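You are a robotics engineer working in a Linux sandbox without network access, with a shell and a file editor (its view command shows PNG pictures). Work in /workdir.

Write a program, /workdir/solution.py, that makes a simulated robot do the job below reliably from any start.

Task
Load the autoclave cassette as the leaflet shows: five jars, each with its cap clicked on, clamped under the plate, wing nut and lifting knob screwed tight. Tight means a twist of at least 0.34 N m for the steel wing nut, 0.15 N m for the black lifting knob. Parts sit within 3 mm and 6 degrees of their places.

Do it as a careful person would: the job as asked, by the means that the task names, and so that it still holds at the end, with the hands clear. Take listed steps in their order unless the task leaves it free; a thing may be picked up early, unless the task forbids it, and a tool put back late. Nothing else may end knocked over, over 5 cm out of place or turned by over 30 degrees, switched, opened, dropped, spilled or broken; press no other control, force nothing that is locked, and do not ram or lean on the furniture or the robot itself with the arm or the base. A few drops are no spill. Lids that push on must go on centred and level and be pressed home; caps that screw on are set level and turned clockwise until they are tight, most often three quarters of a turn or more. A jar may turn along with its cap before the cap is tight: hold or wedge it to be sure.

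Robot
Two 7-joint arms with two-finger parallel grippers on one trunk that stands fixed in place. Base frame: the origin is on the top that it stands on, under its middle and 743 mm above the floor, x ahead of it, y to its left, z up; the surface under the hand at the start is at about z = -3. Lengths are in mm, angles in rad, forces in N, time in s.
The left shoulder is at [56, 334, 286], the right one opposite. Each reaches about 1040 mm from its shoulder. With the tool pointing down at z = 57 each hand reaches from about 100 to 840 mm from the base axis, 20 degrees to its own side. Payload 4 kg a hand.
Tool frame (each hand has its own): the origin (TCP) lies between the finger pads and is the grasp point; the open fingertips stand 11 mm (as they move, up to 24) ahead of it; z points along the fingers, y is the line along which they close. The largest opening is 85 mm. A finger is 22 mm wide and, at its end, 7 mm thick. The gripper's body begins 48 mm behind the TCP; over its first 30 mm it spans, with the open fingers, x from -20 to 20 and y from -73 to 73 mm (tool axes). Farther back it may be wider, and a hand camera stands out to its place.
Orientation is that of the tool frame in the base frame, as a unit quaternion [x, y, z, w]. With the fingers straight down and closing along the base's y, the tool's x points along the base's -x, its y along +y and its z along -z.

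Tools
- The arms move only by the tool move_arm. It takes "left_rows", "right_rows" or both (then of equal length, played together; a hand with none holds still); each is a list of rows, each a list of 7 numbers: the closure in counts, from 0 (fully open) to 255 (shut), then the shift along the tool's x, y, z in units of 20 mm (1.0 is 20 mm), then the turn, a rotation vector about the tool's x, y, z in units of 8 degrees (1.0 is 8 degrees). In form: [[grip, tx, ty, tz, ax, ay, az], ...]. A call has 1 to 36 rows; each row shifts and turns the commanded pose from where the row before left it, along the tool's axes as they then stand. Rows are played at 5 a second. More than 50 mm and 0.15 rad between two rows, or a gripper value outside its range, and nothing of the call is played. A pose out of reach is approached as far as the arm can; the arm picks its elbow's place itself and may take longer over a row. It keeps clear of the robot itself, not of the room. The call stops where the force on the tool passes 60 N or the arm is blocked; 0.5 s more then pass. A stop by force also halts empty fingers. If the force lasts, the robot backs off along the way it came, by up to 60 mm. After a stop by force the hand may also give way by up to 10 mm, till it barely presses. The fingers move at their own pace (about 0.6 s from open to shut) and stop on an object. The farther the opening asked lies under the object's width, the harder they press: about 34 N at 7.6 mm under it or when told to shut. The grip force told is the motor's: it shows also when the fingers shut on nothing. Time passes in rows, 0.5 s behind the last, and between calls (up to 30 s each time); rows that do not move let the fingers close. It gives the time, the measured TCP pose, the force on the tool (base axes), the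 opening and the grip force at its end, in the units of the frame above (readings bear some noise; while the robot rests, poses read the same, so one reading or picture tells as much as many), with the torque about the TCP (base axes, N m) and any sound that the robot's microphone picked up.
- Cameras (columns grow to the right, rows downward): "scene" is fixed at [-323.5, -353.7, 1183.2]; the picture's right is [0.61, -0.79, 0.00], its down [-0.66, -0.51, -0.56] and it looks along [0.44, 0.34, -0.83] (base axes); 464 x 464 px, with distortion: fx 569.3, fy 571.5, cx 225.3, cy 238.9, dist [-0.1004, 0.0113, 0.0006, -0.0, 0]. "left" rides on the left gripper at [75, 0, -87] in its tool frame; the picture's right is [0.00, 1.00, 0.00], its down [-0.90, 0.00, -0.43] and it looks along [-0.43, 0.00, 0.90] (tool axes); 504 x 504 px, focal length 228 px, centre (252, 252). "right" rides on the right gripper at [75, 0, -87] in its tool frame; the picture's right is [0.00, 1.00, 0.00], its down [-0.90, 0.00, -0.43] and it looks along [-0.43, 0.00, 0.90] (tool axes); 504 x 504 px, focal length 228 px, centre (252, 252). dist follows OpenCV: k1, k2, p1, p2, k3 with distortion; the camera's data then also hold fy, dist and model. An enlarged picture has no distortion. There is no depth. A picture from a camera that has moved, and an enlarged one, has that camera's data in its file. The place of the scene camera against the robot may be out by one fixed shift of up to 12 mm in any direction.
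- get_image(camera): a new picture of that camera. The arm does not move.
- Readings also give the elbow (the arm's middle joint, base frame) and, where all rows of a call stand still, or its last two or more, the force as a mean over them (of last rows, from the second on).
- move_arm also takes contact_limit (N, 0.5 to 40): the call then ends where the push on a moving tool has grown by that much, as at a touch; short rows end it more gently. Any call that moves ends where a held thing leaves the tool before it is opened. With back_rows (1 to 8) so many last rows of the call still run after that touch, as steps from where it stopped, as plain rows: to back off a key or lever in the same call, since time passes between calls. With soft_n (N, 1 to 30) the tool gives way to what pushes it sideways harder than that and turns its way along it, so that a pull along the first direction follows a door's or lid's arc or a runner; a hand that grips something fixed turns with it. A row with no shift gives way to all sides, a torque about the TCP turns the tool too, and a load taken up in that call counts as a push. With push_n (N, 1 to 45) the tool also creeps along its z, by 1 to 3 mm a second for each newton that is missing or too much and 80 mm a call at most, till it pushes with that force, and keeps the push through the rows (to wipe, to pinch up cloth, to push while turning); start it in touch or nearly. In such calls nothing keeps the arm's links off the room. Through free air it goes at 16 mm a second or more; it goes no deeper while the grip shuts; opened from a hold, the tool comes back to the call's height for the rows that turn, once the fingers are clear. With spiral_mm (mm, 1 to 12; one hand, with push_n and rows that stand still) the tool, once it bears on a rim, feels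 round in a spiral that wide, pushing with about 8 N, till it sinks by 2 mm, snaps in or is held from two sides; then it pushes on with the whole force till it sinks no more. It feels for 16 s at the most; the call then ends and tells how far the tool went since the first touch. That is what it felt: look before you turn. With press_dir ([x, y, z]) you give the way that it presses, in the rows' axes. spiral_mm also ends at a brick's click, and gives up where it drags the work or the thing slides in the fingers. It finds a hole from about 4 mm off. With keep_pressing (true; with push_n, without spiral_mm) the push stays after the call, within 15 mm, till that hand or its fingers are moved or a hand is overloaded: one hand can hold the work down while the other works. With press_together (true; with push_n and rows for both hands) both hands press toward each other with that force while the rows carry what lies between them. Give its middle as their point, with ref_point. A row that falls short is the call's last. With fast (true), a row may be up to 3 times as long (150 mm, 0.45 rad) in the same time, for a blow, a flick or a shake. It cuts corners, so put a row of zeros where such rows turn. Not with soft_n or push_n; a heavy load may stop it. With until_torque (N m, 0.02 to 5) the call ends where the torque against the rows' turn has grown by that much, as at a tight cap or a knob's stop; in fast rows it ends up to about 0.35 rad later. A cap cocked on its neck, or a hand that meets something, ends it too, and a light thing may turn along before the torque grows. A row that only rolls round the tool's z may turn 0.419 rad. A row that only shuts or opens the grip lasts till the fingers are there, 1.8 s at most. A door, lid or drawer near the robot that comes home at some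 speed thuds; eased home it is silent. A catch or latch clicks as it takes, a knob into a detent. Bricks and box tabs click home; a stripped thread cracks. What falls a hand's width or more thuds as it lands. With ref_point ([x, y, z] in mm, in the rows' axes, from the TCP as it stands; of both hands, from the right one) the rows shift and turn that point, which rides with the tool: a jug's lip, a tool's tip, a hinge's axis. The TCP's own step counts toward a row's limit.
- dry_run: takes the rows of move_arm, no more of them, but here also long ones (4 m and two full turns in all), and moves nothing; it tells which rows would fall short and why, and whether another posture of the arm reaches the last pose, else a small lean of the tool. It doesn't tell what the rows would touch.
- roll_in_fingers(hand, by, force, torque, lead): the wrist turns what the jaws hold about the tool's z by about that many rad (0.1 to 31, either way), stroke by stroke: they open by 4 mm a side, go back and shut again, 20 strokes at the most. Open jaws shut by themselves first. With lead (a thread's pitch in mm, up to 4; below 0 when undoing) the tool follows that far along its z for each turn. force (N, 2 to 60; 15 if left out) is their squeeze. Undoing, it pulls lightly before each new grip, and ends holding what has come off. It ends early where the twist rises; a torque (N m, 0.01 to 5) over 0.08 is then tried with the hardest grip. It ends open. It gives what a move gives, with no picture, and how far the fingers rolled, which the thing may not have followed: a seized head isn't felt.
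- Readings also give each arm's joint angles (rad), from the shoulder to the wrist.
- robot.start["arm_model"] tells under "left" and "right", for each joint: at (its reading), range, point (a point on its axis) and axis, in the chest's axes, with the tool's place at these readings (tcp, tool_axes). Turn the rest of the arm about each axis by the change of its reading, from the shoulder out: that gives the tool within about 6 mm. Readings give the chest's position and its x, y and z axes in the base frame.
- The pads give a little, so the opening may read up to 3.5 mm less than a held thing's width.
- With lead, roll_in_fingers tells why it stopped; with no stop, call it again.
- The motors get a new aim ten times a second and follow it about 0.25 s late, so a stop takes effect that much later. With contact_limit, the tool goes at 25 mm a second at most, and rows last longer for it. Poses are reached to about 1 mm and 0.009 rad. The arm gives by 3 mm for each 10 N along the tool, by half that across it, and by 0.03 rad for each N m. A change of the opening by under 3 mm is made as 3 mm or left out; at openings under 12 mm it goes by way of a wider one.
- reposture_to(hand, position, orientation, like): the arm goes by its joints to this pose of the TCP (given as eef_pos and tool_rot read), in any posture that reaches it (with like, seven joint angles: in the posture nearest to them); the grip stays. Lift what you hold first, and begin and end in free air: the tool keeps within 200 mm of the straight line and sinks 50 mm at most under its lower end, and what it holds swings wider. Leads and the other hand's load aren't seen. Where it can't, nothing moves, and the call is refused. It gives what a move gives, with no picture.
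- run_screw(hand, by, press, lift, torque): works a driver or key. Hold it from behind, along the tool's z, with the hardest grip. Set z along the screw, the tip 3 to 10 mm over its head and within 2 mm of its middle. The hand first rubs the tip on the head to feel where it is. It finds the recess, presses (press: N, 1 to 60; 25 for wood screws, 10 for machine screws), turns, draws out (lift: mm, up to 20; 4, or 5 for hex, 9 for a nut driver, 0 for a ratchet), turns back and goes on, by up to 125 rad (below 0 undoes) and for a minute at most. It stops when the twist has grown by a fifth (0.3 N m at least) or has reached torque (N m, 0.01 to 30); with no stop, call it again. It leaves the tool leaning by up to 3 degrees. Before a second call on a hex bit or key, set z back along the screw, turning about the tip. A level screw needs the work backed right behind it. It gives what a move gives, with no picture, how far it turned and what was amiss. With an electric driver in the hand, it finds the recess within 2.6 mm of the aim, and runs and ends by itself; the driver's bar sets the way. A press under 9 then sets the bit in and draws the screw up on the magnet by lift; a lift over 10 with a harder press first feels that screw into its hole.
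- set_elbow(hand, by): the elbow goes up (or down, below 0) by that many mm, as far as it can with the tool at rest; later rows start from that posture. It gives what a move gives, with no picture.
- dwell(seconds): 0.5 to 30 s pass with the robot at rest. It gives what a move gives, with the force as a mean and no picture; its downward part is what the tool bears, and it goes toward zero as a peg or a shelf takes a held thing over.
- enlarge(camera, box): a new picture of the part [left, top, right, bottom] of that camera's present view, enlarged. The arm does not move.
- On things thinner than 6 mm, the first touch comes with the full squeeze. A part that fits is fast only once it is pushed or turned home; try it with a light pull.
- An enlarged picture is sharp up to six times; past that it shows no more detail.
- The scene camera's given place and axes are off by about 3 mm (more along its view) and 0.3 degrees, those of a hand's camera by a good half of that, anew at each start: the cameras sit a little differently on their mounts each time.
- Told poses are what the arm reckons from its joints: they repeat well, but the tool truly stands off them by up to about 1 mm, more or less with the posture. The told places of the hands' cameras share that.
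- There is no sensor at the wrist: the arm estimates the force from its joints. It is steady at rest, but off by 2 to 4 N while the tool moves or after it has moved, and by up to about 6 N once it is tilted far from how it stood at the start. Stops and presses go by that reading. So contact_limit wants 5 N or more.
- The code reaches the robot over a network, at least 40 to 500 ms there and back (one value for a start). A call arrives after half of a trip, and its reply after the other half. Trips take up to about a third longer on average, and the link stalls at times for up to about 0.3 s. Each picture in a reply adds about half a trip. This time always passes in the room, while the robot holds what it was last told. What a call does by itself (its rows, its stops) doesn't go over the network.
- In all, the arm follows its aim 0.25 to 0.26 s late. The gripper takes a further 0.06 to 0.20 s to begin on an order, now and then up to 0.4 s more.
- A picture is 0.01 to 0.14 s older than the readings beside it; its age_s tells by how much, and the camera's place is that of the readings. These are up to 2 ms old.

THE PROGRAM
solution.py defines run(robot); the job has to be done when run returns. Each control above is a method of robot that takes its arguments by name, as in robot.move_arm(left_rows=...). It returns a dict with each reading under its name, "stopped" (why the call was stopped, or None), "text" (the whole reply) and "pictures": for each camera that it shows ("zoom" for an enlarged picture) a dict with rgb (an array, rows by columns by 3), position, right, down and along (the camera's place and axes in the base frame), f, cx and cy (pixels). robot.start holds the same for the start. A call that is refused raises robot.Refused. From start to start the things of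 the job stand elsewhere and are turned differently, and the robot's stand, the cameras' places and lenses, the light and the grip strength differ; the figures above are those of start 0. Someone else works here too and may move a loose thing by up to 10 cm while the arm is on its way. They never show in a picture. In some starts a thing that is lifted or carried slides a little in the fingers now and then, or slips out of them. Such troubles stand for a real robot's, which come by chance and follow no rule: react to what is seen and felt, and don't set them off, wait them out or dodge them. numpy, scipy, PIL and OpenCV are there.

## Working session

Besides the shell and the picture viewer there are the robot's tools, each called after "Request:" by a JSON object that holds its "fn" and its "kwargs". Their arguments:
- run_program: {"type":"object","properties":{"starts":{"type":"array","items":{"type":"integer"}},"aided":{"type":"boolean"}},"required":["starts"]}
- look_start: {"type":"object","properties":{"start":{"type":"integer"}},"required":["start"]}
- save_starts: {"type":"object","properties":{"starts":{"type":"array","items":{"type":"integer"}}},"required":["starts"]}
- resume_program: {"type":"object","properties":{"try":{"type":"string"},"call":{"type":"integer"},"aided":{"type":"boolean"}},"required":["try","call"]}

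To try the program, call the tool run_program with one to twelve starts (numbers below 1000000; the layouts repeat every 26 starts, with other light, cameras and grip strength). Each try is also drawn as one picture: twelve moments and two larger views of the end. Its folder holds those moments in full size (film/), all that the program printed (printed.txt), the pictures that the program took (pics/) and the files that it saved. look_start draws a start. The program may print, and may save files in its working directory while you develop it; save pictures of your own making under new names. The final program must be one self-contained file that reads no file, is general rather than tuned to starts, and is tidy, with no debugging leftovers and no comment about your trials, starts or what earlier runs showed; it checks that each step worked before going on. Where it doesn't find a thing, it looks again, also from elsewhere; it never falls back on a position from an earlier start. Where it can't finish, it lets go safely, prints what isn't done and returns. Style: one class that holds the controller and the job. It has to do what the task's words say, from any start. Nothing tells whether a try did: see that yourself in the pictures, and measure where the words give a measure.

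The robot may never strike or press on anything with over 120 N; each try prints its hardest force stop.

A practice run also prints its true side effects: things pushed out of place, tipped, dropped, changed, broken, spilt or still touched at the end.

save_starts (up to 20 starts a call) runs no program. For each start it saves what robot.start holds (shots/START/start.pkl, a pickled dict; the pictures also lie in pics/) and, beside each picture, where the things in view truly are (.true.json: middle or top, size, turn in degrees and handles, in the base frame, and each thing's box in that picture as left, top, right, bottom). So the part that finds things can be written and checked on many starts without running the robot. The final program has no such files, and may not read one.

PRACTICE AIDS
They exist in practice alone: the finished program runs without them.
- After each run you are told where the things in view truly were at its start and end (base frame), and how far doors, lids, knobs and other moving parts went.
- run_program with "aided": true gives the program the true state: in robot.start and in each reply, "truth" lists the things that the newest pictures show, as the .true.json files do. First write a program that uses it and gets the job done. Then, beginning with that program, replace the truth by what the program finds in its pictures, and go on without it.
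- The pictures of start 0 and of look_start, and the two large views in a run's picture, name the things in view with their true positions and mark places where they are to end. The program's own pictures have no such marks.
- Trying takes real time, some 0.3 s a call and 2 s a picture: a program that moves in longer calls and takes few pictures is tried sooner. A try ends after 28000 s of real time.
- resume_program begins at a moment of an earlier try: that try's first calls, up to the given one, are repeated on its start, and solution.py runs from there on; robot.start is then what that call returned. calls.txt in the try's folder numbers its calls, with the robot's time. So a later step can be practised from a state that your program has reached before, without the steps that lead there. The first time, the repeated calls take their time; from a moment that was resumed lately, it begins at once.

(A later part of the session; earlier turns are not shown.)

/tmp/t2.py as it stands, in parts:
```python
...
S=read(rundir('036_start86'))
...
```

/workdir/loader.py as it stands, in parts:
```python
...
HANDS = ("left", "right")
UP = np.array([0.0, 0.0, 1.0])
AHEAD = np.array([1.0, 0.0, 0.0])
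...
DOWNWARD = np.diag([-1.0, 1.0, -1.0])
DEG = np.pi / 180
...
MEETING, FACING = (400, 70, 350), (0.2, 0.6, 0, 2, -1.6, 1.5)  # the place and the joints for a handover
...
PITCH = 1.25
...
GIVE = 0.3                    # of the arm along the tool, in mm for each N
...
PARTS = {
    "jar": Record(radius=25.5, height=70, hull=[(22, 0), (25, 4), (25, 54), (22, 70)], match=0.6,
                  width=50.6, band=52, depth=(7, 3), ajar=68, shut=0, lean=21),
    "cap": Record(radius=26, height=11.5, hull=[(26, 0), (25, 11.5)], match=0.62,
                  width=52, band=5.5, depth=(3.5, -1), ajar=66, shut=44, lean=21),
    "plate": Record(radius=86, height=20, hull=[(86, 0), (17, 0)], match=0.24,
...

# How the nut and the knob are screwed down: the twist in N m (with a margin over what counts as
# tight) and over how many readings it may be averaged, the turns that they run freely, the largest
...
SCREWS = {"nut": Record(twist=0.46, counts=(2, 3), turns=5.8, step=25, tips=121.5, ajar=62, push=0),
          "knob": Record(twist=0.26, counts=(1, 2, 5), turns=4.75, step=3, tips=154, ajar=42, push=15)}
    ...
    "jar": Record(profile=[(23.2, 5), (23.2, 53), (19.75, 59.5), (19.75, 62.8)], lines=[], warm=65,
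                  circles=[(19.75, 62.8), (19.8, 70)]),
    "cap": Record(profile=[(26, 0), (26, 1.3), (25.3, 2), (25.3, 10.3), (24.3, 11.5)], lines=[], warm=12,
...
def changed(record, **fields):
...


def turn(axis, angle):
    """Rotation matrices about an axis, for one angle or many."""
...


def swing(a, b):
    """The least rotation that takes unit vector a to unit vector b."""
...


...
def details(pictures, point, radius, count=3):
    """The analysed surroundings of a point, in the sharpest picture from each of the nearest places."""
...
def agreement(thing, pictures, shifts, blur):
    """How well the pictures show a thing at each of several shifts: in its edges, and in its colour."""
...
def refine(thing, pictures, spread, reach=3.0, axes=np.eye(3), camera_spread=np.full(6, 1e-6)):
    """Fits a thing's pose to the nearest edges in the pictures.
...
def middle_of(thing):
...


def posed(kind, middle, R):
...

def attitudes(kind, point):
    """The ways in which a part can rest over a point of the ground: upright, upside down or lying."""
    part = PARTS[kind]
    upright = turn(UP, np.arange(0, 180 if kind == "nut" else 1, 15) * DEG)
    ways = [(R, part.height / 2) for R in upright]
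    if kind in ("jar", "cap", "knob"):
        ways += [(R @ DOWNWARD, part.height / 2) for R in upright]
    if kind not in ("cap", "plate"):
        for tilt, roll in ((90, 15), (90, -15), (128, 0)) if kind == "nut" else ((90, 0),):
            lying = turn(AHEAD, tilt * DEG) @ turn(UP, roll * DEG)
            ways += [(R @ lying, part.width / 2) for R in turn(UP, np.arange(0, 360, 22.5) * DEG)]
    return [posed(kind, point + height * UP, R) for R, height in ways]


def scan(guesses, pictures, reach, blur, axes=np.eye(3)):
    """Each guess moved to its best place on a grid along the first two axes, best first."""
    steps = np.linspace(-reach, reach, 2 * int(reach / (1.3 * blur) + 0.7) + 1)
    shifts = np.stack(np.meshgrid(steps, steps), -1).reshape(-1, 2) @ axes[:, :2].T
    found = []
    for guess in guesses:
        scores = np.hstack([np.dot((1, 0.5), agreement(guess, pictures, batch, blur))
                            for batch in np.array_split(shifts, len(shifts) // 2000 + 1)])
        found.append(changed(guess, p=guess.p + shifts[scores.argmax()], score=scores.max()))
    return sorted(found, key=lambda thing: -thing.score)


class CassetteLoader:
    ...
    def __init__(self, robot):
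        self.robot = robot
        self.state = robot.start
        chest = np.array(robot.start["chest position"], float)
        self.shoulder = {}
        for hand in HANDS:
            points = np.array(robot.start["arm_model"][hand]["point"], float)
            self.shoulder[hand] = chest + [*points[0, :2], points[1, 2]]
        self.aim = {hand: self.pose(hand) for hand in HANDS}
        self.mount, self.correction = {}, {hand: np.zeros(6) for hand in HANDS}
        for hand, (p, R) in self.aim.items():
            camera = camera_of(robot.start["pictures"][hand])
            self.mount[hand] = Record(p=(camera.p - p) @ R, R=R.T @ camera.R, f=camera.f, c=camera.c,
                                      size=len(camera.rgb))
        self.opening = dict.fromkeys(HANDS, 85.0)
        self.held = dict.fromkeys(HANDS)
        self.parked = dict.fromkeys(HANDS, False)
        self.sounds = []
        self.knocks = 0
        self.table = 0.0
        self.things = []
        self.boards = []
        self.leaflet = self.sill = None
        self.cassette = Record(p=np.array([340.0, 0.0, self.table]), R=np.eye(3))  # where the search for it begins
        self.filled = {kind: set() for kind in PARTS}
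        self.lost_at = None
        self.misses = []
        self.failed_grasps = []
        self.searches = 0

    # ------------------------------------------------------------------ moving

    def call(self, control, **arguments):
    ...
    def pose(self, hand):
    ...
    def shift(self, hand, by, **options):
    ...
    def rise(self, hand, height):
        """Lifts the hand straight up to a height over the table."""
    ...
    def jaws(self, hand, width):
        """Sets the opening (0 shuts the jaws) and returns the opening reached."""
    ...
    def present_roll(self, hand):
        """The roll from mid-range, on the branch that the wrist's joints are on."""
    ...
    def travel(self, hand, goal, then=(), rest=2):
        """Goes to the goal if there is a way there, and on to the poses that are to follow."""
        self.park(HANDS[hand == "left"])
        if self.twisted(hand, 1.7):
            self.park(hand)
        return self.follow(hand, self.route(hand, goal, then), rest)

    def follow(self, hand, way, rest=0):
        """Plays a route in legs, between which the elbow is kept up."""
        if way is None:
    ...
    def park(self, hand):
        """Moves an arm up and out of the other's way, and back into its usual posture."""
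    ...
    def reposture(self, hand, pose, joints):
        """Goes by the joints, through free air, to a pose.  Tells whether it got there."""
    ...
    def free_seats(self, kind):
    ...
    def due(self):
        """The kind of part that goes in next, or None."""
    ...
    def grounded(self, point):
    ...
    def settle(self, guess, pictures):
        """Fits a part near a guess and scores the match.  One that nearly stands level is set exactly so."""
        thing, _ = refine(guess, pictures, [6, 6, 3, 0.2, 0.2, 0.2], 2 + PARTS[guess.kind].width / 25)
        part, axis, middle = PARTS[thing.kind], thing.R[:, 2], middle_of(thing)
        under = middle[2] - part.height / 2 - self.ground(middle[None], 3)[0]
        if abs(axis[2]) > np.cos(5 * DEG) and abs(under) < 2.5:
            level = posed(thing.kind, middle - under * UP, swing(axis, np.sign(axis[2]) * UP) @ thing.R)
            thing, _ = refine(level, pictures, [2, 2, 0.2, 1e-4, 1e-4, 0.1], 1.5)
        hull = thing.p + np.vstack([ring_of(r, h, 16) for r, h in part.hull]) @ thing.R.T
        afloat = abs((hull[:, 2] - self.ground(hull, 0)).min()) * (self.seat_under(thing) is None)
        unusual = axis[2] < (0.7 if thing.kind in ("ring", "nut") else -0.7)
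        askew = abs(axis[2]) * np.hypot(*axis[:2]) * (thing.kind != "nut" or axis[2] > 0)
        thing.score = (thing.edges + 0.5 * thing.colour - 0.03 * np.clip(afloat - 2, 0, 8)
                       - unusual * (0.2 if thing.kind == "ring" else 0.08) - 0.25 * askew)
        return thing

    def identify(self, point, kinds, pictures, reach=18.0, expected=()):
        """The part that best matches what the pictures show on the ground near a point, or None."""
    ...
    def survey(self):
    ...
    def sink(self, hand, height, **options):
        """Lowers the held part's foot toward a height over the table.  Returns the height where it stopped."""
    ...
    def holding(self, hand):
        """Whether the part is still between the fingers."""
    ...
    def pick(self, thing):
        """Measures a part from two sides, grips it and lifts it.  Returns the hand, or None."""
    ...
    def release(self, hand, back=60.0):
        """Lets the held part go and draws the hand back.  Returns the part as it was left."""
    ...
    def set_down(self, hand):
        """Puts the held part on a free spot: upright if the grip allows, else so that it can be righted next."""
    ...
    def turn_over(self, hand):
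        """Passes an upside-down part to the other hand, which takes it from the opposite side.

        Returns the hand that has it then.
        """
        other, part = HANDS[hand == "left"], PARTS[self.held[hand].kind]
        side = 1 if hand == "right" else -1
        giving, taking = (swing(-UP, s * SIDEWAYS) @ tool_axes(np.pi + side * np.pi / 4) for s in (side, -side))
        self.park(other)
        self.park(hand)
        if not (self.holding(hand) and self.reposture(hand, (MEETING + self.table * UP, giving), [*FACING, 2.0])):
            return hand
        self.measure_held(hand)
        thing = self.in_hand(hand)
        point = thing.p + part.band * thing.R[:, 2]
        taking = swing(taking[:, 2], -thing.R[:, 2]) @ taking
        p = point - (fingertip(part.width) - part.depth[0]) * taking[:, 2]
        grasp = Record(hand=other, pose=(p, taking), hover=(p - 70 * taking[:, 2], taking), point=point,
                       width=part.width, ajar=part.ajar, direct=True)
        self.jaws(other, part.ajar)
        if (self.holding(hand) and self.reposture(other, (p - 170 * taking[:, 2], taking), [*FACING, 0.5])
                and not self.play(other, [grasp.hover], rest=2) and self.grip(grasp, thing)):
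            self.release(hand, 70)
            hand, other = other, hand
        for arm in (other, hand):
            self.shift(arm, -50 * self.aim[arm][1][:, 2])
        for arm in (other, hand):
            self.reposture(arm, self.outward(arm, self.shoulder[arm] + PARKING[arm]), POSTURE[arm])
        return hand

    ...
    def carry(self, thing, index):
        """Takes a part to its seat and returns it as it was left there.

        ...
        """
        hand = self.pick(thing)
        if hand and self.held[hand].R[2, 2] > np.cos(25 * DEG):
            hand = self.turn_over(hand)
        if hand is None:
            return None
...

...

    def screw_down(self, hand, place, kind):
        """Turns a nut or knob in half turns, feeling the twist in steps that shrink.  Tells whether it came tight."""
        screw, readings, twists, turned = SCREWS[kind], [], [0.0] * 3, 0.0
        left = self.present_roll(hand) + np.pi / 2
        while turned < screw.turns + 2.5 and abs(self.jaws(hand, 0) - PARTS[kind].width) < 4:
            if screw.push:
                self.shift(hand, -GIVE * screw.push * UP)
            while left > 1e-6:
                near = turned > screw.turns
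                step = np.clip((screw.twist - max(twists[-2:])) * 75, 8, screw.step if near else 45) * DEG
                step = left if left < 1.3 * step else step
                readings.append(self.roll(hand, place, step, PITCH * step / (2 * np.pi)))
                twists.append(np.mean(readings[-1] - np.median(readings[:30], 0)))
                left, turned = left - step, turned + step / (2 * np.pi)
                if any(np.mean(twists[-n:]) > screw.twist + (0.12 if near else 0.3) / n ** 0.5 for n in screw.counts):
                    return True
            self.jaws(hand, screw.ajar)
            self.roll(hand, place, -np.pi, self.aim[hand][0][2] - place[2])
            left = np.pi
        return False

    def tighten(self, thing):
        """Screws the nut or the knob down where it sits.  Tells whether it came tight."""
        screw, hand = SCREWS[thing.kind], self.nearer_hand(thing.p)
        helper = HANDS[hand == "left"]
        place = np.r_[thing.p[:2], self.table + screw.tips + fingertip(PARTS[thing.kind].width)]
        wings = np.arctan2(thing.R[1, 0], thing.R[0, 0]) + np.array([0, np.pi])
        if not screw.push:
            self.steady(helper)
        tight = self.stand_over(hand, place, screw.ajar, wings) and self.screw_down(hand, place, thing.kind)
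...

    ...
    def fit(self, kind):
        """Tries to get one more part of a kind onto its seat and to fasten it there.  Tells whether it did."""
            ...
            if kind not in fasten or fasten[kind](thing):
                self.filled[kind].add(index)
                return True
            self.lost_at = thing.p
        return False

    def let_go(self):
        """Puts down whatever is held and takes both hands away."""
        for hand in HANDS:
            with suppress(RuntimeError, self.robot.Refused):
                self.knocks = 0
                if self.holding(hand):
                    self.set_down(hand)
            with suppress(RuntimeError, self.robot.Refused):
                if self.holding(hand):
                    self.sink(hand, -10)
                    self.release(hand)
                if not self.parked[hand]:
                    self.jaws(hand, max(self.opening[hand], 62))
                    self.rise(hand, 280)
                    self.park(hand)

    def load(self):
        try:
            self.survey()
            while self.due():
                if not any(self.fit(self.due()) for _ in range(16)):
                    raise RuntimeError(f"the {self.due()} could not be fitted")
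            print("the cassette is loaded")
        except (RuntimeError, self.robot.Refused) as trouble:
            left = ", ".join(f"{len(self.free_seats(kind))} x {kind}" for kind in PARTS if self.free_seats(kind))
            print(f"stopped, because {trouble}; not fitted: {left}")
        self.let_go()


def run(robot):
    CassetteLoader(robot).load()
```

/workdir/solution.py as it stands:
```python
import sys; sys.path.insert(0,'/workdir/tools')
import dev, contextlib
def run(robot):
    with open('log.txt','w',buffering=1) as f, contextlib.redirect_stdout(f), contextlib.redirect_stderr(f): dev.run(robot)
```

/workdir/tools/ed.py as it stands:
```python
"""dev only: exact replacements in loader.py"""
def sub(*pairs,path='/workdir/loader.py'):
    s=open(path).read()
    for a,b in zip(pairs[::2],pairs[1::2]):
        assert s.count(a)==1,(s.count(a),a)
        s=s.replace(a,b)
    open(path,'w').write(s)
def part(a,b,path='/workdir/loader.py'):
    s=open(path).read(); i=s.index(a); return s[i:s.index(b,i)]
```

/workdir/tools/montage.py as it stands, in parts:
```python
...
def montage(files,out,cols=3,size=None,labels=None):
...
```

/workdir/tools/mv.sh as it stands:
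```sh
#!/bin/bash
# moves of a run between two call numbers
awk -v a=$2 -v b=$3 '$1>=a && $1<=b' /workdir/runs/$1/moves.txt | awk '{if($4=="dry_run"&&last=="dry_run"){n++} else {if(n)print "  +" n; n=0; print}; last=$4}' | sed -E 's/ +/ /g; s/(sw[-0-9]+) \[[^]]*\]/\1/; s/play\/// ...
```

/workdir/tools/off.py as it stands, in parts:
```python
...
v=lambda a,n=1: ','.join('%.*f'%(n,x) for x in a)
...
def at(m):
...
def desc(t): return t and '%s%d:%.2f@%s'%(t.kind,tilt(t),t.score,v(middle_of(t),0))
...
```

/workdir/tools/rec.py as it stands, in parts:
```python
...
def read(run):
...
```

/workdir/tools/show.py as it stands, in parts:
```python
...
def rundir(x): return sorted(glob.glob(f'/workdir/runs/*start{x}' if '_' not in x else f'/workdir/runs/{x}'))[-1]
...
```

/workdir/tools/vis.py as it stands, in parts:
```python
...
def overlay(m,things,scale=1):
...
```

```bash
cd /workdir && python - <<'E'
import sys; sys.path.insert(0,'tools')
from ed import *
sub(part('    """The ways in which a part can rest over','def scan('),
'''    """The ways in which a part can rest over a point of the ground: upright, upside down, lying or leaning."""
    part = PARTS[kind]
    upright = turn(UP, np.arange(0, 180 if kind == "nut" else 1, 15) * DEG)
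    ways = [(R, part.height / 2) for R in upright]
    if kind in ("jar", "cap", "knob"):
        ways += [(R @ DOWNWARD, part.height / 2) for R in upright]
    for tilt, roll, height in LYING.get(kind, ()):
        lying = turn(AHEAD, tilt * DEG) @ turn(UP, roll * DEG)
        ways += [(R @ lying, height) for R in turn(UP, np.arange(0, 360, 22.5) * DEG)]
    return [posed(kind, point + height * UP, R) for R, height in ways]


''',
'''# How the nut and the knob are screwed down:''','''# How parts lie or lean: the tilt and the roll in degrees, and the height of the middle.
LYING = {"jar": [(90, 0, 25), (45, 0, 41)], "ring": [(90, 0, 14)], "knob": [(90, 0, 14)],
         "nut": [(90, 15, 9), (90, -15, 9), (128, 0, 9)]}

# How the nut and the knob are screwed down:''',
'if abs(axis[2]) > np.cos(5 * DEG) and abs(under) < 2.5:','if not -np.cos(9 * DEG) < axis[2] < np.cos(5 * DEG) and abs(under) < 2.5 + (axis[2] < 0):',
'(22, 70)], match=0.6,','(22, 70)], match=0.65,',
'''        taking = swing(taking[:, 2], -thing.R[:, 2]) @ taking
''','''        waiting = (point - 185 * taking[:, 2], taking)
        taking = swing(taking[:, 2], -thing.R[:, 2]) @ taking
''','self.reposture(other, (p - 170 * taking[:, 2], taking), [*FACING, 0.5])','self.reposture(other, waiting, [*FACING, 0.5])')
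E
python /tmp/t2.py | cut -c1-130; W=150 tools/mv.sh 036_start86 312 320; sed -n 313,318p runs/036_start86/calls.txt
```

```text
5 31 533,287,34 49 | jar49:0.76@535,289,34 ax0.7,0.1,0.7 e0.54 c0.70 jar125:0.67@530,288,29 ax-0.8,-0.1,-0.6 e0.55 c0.58
92 93 533,287,34 49 | jar96:0.62@538,288,24 ax1.0,0.2,-0.1 e0.35 c0.62 jar98:0.54@532,286,25 ax-1.0,-0.1,-0.1 e0.24 c0.67
92 94 533,287,34 49 | jar107:0.56@529,286,30 ax-0.9,-0.2,-0.3 e0.26 c0.75 jar87:0.56@536,290,26 ax0.9,0.3,0.1 e0.35 c0.57
96 97 221,141,20 90 | jar92:0.95@222,140,21 ax1.0,0.0,-0.0 e0.60 c0.72 jar81:0.50@217,140,21 ax-1.0,-0.1,0.2 e0.30 c0.57
96 98 221,141,20 90 | jar92:1.01@222,140,20 ax1.0,0.0,-0.0 e0.62 c0.79 jar80:0.52@216,140,22 ax-1.0,-0.1,0.2 e0.29 c0.63
100 101 214,132,29 180 | jar180:1.13@214,133,30 ax-0.0,0.0,-1.0 e0.89 c0.65 jar9:0.64@214,134,36 ax0.0,-0.2,1.0 e0.38 c0.67
100 102 214,132,29 180 | jar180:0.71@214,133,30 ax0.0,0.0,-1.0 e0.54 c0.53 jar12:0.52@215,131,40 ax-0.1,0.2,1.0 e0.41 c0.56
105 107 208,135,29 180 | jar180:0.68@209,136,30 ax-0.0,0.0,-1.0 e0.52 c0.52 jar13:0.59@209,133,40 ax-0.1,0.2,1.0 e0.46 c0.58
120 122 218,136,29 180 | jar180:0.80@219,137,30 ax0.0,-0.0,-1.0 e0.62 c0.55 jar15:0.57@216,135,39 ax0.3,0.1,1.0 e0.38 c0.68
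312 t431.1 r 7 play/follow [ 489.3 -309.7 496.6] tilt0 d676 b3 roll0 sw1 [0.1, 0.3, 0.1, 0.8, -0.0, 1.9, 0.0]
314 t439.6 r 3 play/reposture [399.7 70.9 345.1] tilt90 d356 b15 roll30 sw-3 [0.2, 0.5, -0.0, 2.1, -1.8, 1.4, 1.9]
316 t441.2 l 1 play/jaws [380.1 649.9 435.7] tilt0 d645 b45 roll0 sw-8 [-0.5, 0.3, 0.3, 1.0, -0.1, 1.7, 0.1]
317 t442.4 l 2 play/shift [379.9 650.1 485.5] tilt0 d682 b45 roll0 sw-10 [-0.6, 0.3, 0.3, 0.7, -0.1, 1.9, 0.1]
318 t443.6 r 2 play/shift [400.1 20. 345.3] tilt90 d347 b7 roll38 sw-1 [0.1, 0.5, 0.0, 2.2, -1.6, 1.5, 1.9]
320 t446.4 l 3 play/reposture [379.9 650.1 435.7] tilt0 d646 b45 roll0 sw-0 [-0.7, 0.3, 0.0, 1.0, -0.0, 1.7, 0.0]
313 438.4 s reposture_to
314 439.6 s move_arm
315 439.8 s enlarge
316 441.2 s move_arm
317 442.4 s move_arm
318 443.6 s move_arm
```

```bash
cd /workdir && python - <<'E'
import sys; sys.path.insert(0,'tools')
from ed import *
sub('circles=[(19.75, 62.8), (19.8, 70)]),','circles=[(23.2, 5), (19.75, 62.8), (19.8, 70)]),')
E
cat >> /tmp/t2.py <<'E'
L=at(S[92]); t=L.identify(L.grounded(S[92].point),['jar'],S[5:31]); ims=[]
for P in (S[92:93],S[93:94],S[92:94]):
    f=L.settle(t,details(P,middle_of(t),80)); print(desc(f),'e%.2f c%.2f'%(f.edges,f.colour)); ims.append(overlay(P[-1],[f]))
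t=L.identify(L.grounded(S[100].point),['jar'],S[100:102]); ims.append(overlay(S[101],[t]))
montage(ims,'/workdir/out/m1.png',4,330,['']*4)
E
python /tmp/t2.py | cut -c1-130
```

```text
5 31 533,287,34 49 | jar49:0.76@535,289,34 ax0.7,0.1,0.7 e0.54 c0.70 jar123:0.63@531,288,30 ax-0.8,-0.1,-0.5 e0.47 c0.58
92 93 533,287,34 49 | jar180:0.49@527,284,30 ax-0.0,0.0,-1.0 e0.30 c0.59 jar6:0.48@526,284,32 ax0.1,-0.1,1.0 e0.28 c0.45
92 94 533,287,34 49 | jar180:0.44@528,284,30 ax-0.0,-0.0,-1.0 e0.24 c0.60 jar44:0.27@525,286,32 ax-0.6,-0.3,0.7 e0.19 c0.51
96 97 221,141,20 90 | jar91:0.96@222,140,21 ax1.0,0.0,-0.0 e0.60 c0.73 jar81:0.49@217,140,21 ax-1.0,-0.1,0.2 e0.30 c0.57
96 98 221,141,20 90 | jar91:1.01@222,140,20 ax1.0,0.0,-0.0 e0.62 c0.79 jar80:0.52@216,140,22 ax-1.0,-0.1,0.2 e0.29 c0.63
100 101 214,132,29 180 | jar180:1.13@214,133,30 ax-0.0,-0.0,-1.0 e0.89 c0.65 jar9:0.64@214,134,36 ax0.0,-0.2,1.0 e0.38 c0.67
100 102 214,132,29 180 | jar180:0.70@214,133,30 ax0.0,0.0,-1.0 e0.53 c0.53 jar12:0.51@215,131,40 ax-0.1,0.2,1.0 e0.40 c0.55
105 107 208,135,29 180 | jar180:0.63@208,136,30 ax-0.0,0.0,-1.0 e0.47 c0.52 jar13:0.59@209,133,40 ax-0.1,0.2,1.0 e0.46 c0.58
120 122 218,136,29 180 | jar180:0.80@219,137,30 ax-0.0,-0.0,-1.0 e0.62 c0.54 jar15:0.57@216,135,39 ax0.3,0.1,1.0 e0.37 c0.68
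jar49:0.86@534,287,35 e0.56 c0.83
jar49:0.80@534,286,35 e0.51 c0.82
jar49:0.86@534,286,35 e0.54 c0.90
```

View /workdir/out/m1.png

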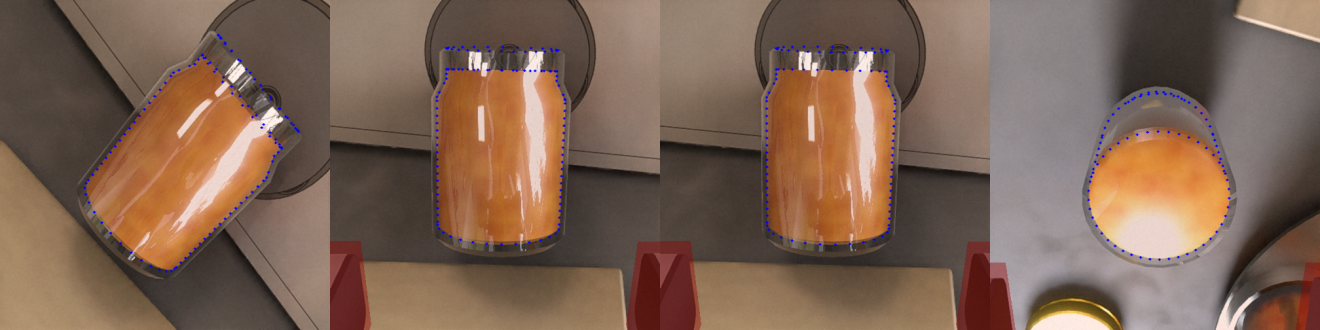

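```bash
cd /workdir && python - <<'E'
import sys; sys.path.insert(0,'tools')
from ed import *
sub('circles=[(23.2, 5), (19.75, 62.8), (19.8, 70)]),','circles=[(19.75, 62.8), (19.8, 70)]),',
'''            thing, _ = refine(level, pictures, [2, 2, 0.2, 1e-4, 1e-4, 0.1], 1.5)
''','''            level, _ = refine(level, pictures, [2, 2, 0.2, 1e-4, 1e-4, 0.1], 1.5)
            # The side of an upturned jar hardly shows, so that jar keeps the score of the free fit.
            thing = changed(thing, p=level.p, R=level.R) if thing.kind == "jar" and axis[2] < 0 else level
''','not -np.cos(9 * DEG) < axis[2]','not -np.cos(10 * DEG) < axis[2]')
E
python /tmp/t2.py | cut -c1-130; python - <<'E'
import sys; sys.path.insert(0,'/workdir/tools')
from off import *
S=read(rundir('036_start86')); L=at(S[92])
for P in (S[92:93],S[92:94],S[5:31],S[31:71]):
    pt=L.grounded(S[92].point); views=details(P,pt+20*UP,78)
    print([desc(g) for g in scan(attitudes('jar',pt),views,18,3.5)[:6]])
E
```

```text
5 31 533,287,34 49 | jar49:0.76@535,289,34 ax0.7,0.1,0.7 e0.54 c0.70 jar125:0.67@530,288,29 ax-0.8,-0.1,-0.6 e0.55 c0.58
92 93 533,287,34 49 | jar96:0.62@538,288,24 ax1.0,0.2,-0.1 e0.35 c0.62 jar98:0.54@532,286,25 ax-1.0,-0.1,-0.1 e0.24 c0.67
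92 94 533,287,34 49 | jar180:0.53@528,284,30 ax-0.0,0.0,-1.0 e0.33 c0.64 jar13:0.50@529,285,33 ax0.2,-0.0,1.0 e0.24 c0.63
96 97 221,141,20 90 | jar92:0.95@222,140,21 ax1.0,0.0,-0.0 e0.60 c0.72 jar81:0.50@217,140,21 ax-1.0,-0.1,0.2 e0.30 c0.57
96 98 221,141,20 90 | jar92:1.01@222,140,20 ax1.0,0.0,-0.0 e0.62 c0.79 jar80:0.52@216,140,22 ax-1.0,-0.1,0.2 e0.29 c0.63
100 101 214,132,29 180 | jar180:1.13@214,133,30 ax-0.0,0.0,-1.0 e0.89 c0.65 jar9:0.64@214,134,36 ax0.0,-0.2,1.0 e0.38 c0.67
100 102 214,132,29 180 | jar180:0.88@215,131,30 ax-0.0,-0.0,-1.0 e0.70 c0.58 jar12:0.52@215,131,40 ax-0.1,0.2,1.0 e0.41 c0.56
105 107 208,135,29 180 | jar180:0.92@210,133,30 ax0.0,-0.0,-1.0 e0.74 c0.57 jar13:0.59@209,133,40 ax-0.1,0.2,1.0 e0.46 c0.58
120 122 218,136,29 180 | jar180:0.85@219,137,30 ax0.0,-0.0,-1.0 e0.68 c0.53 jar15:0.57@216,135,39 ax0.3,0.1,1.0 e0.38 c0.68
jar49:0.86@534,287,35 e0.56 c0.83
jar49:0.80@534,286,35 e0.51 c0.82
jar49:0.86@534,286,35 e0.54 c0.90
['jar180:0.92@528,283,30', 'jar90:0.74@537,288,20', 'jar90:0.73@537,292,20', 'jar45:0.55@523,283,36', 'jar90:0.52@537,288,20', 'jar0:0.48@528,283,30']
['jar180:0.94@528,283,30', 'jar90:0.72@537,288,20', 'jar90:0.72@537,288,20', 'jar45:0.53@523,288,36', 'jar0:0.45@528,283,30', 'jar90:0.43@532,288,20']
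['jar45:0.78@537,288,36', 'jar45:0.76@537,288,36', 'jar90:0.69@537,288,20', 'jar90:0.59@532,288,20', 'jar90:0.55@541,283,20', 'jar90:0.54@537,292,20']
['jar45:0.95@537,292,36', 'jar45:0.88@537,288,36', 'jar90:0.67@541,288,20', 'jar90:0.66@523,288,20', 'jar90:0.64@541,297,20', 'jar180:0.56@519,288,30']
```

```bash
cd /workdir && python - <<'E'
import sys; sys.path.insert(0,'/workdir/tools')
from off import *
S=read(rundir('036_start86')); L=at(S[92]); P=S[92:94]
pt=L.grounded(S[92].point); views=details(P,pt+20*UP,78); print(pt,[v(c.p,0) for c in views])
G=scan(attitudes('jar',pt),views,18,3.5)
G=[G[0]]+[g for g in G if tilt(g)==45 and g.R[0,2]>.6]
for g in G: print(desc(g),v(g.R[:,2],2),agreement(g,views,np.zeros((1,3)),3.5))
montage([overlay(P[1],[g]) for g in G],'/workdir/out/m1.png',4,250,['']*4)
E
```

```text
[532.36003515 292.40687951  -4.81500576] ['432,269,195', '442,239,200']
jar180:0.94@528,283,30 0.00,0.00,-1.00 (array([0.63646299]), array([0.60936786]))
jar45:0.37@546,288,36 0.71,-0.00,0.71 (array([0.16394185]), array([0.36659909]))
jar45:0.18@550,288,36 0.65,-0.27,0.71 (array([0.11803142]), array([0.15387369]))
jar45:0.10@550,288,36 0.65,0.27,0.71 (array([-0.08871126]), array([0.2323541]))
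```

View /workdir/out/m1.png

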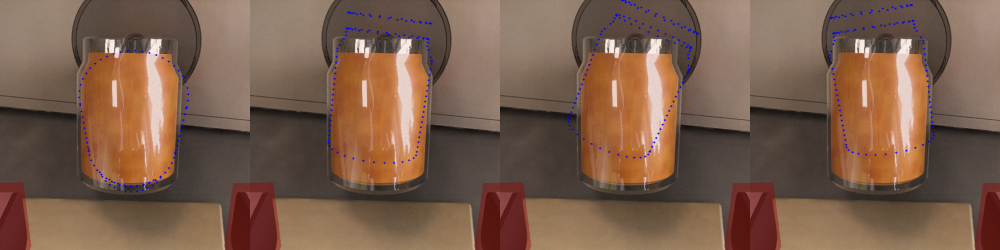

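Request:
{"fn": "save_starts", "kwargs": {"starts": [200,201,202,203,204,205,206,207,208,209,210,211,212,213,214,215,216,217,218,219]}}

```text
shots/200: start.pkl, pics/000_scene.true.json, pics/000_right.true.json, pics/000_left.true.json
shots/201: start.pkl, pics/000_scene.true.json, pics/000_right.true.json, pics/000_left.true.json
shots/202: start.pkl, pics/000_scene.true.json, pics/000_right.true.json, pics/000_left.true.json
shots/203: start.pkl, pics/000_scene.true.json, pics/000_right.true.json, pics/000_left.true.json
shots/204: start.pkl, pics/000_scene.true.json, pics/000_right.true.json, pics/000_left.true.json
shots/205: start.pkl, pics/000_scene.true.json, pics/000_right.true.json, pics/000_left.true.json
shots/206: start.pkl, pics/000_scene.true.json, pics/000_right.true.json, pics/000_left.true.json
shots/207: start.pkl, pics/000_scene.true.json, pics/000_right.true.json, pics/000_left.true.json
shots/208: start.pkl, pics/000_scene.true.json, pics/000_right.true.json, pics/000_left.true.json
start 209: the simulator could not run this start; take another
shots/210: start.pkl, pics/000_scene.true.json, pics/000_right.true.json, pics/000_left.true.json
shots/211: start.pkl, pics/000_scene.true.json, pics/000_right.true.json, pics/000_left.true.json
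shots/212: start.pkl, pics/000_scene.true.json, pics/000_right.true.json, pics/000_left.true.json
shots/213: start.pkl, pics/000_scene.true.json, pics/000_right.true.json, pics/000_left.true.json
shots/214: start.pkl, pics/000_scene.true.json, pics/000_right.true.json, pics/000_left.true.json
shots/215: start.pkl, pics/000_scene.true.json, pics/000_right.true.json, pics/000_left.true.json
shots/216: start.pkl, pics/000_scene.true.json, pics/000_right.true.json, pics/000_left.true.json
shots/217: start.pkl, pics/000_scene.true.json, pics/000_right.true.json, pics/000_left.true.json
shots/218: start.pkl, pics/000_scene.true.json, pics/000_right.true.json, pics/000_left.true.json
shots/219: start.pkl, pics/000_scene.true.json, pics/000_right.true.json, pics/000_left.true.json
```

```bash
cd /workdir && cat > tools/odd.py <<'E'
import json,glob,sys,os
sys.path.insert(0,'/workdir/tools')
N={'squash paste jar':'jar','gold press-on cap':'cap','clamping plate':'plate','red buffer ring':'ring','steel wing nut':'nut','black lifting knob':'knob'}
for s in sorted(int(os.path.basename(d)) for d in glob.glob('/workdir/shots/*')):
    if not int(sys.argv[1])<=s<=int(sys.argv[2]): continue
    T={}
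    for f in glob.glob(f'/workdir/shots/{s}/**/*.true.json',recursive=True):
        J=json.load(open(f)); J=J if isinstance(J,list) else J.get('things',J)
        for t in J:
            if t['name'] in N: T[tuple(t['centre'])]=(N[t['name']],t['tilt'])
    odd=['%s%d@%d,%d'%(k,t,*c[:2]) for c,(k,t) in T.items() if t>{'cap':19,'jar':2}.get(k,2) and not(k=='knob' and 85<t<95)]
    if odd: print(s,'L%d'%(s%26),*odd)
E
python tools/odd.py 0 999
```

```text
10 L10 jar45@515,251
12 L12 plate5@422,-276
17 L17 jar90@515,551
18 L18 jar11@490,362
19 L19 jar12@167,125
21 L21 jar11@441,-16
24 L24 ring19@165,-43
25 L25 ring31@307,-173
36 L10 jar45@515,251
53 L1 jar13@236,169
200 L18 jar13@490,355
206 L24 ring20@165,-44
207 L25 ring31@307,-173
218 L10 jar44@515,251
```

```bash
cd /workdir && python - <<'E'
import sys; sys.path.insert(0,'tools')
from ed import *
sub(part('    def screw_down(self','    def tighten(self'),
'''    def screw_down(self, hand, place, kind):
        """Turns a nut or knob in half turns, feeling the twist in steps that shrink.  Tells whether it came tight."""
        screw, thread, twists = SCREWS[kind], self.thread, [0.0] * 3
        left = self.present_roll(hand) + np.pi / 2
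        while thread.turns < screw.turns + 2.5 and abs(self.jaws(hand, 0) - PARTS[kind].width) < 4:
            if screw.push:
                self.shift(hand, -GIVE * screw.push * UP)
            while left > 1e-6:
                near = thread.turns > screw.turns
                step = np.clip((screw.twist - max(twists[-2:])) * 75, 8, screw.step if near else 45) * DEG
                step = left if left < 1.3 * step else step
                thread.readings.append(self.roll(hand, place, step, PITCH * step / (2 * np.pi)))
                thread.turns += step / (2 * np.pi)
                left -= step
                # The readings are counted from those of the first, free turns.
                twists.append(np.mean(thread.readings[-1] - np.median(thread.readings[:30], 0)))
                if any(np.mean(twists[-n:]) > screw.twist + (0.12 if near else 0.3) / n ** 0.5 for n in screw.counts):
                    if thread.turns < screw.turns - 2:
                        raise RuntimeError(f"the {kind} jams before it is down")
                    print(f"the {kind} is tight: {twists[-1]:.2f} N m after {thread.turns:.2f} turns")
                    return True
            self.jaws(hand, screw.ajar)
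            self.roll(hand, place, -np.pi, self.aim[hand][0][2] - place[2])
            left = np.pi
        if thread.turns >= screw.turns + 2.5:
            raise RuntimeError(f"the {kind} turns without coming tight")
        return False

''',
'''        self.searches = 0

''','''        self.searches = 0
        self.thread = Record(turns=0.0, readings=[])  # of the nut or knob that is being screwed down

''',
'''            self.park(hand)
        return tight
''','''            self.park(hand)
        if self.sounds.count("pop") > self.sounds.count("snap"):
            print("a cap has popped off its jar under the plate")
        return tight
''',
'''                self.filled[kind].add(index)
                return True
''','''                self.filled[kind].add(index)
                self.thread = Record(turns=0.0, readings=[])
                print(f"fitted: {kind}")
                return True
''',
part('    def let_go(self','def run(robot'),
'''    def let_go(self):
        """Puts down whatever is held and takes both hands away."""
        for hand in sorted(HANDS, key=self.parked.get):
            with suppress(Exception):
                self.knocks = 0
                if self.holding(hand):
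                    self.set_down(hand)
            with suppress(Exception):
                if self.holding(hand):
                    self.sink(hand, -10)
                    self.release(hand)
                if not self.parked[hand] or self.pose(hand)[0][2] < self.table + 200:
                    self.jaws(hand, self.opening[hand] if self.parked[hand] else max(self.opening[hand], 62))
                    self.rise(hand, 280)
                    self.park(hand)

    def load(self):
        try:
            self.survey()
            while self.due():
                if not any(self.fit(self.due()) for _ in range(16)):
                    raise RuntimeError(f"the {self.due()} could not be fitted")
            print("the cassette is loaded")
        except Exception as trouble:
            left = ", ".join(f"{len(self.free_seats(kind))} x {kind}" for kind in PARTS if self.free_seats(kind))
            print(f"stopped: {trouble}; not fitted: {left}")
        self.let_go()


''')
E
grep -h -o -E "(pop|snap|click|thud|crack)[a-z, ]*" runs/0[23]*/stops.txt | sort | uniq -c; python -m pyflakes loader.py 2>&1 | head; awk 'length>120{print FNR": "length}' loader.py
```

```text
      7 click
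      2 pop 
      4 pop, pop 
      1 pop, pop, pop 
      1 pop, pop, snap, snap 
      1 pop, snap 
    226 snap 
      1 snap, pop 
      5 snap, snap 
      8 thud 
      1 thud, thud 
python3.13: No module named pyflakes
```

```bash
cd /workdir && python - <<'E'
import sys; sys.path.insert(0,'tools')
from ed import *
sub('''                self.thread = Record(turns=0.0, readings=[])
                print''','''                print''',
'''        hand = self.pick(thing)
        if hand and self.held''','''        self.thread = Record(turns=0.0, readings=[])
        hand = self.pick(thing)
        if hand and self.held''',
part('                if not self.parked[hand] or self.pose(hand)[0][2]','    def load(self'),
'''                if not self.parked[hand]:
                    self.jaws(hand, max(self.opening[hand], 62))
                if self.pose(hand)[0][2] < self.table + 270:
                    self.rise(hand, 280)
                self.park(hand)

''')
E
cp solution.py tools/driver.py; cp loader.py /tmp/loader_v9.py; cp loader.py solution.py; python -c "import solution"
```

```text
(no output)
```

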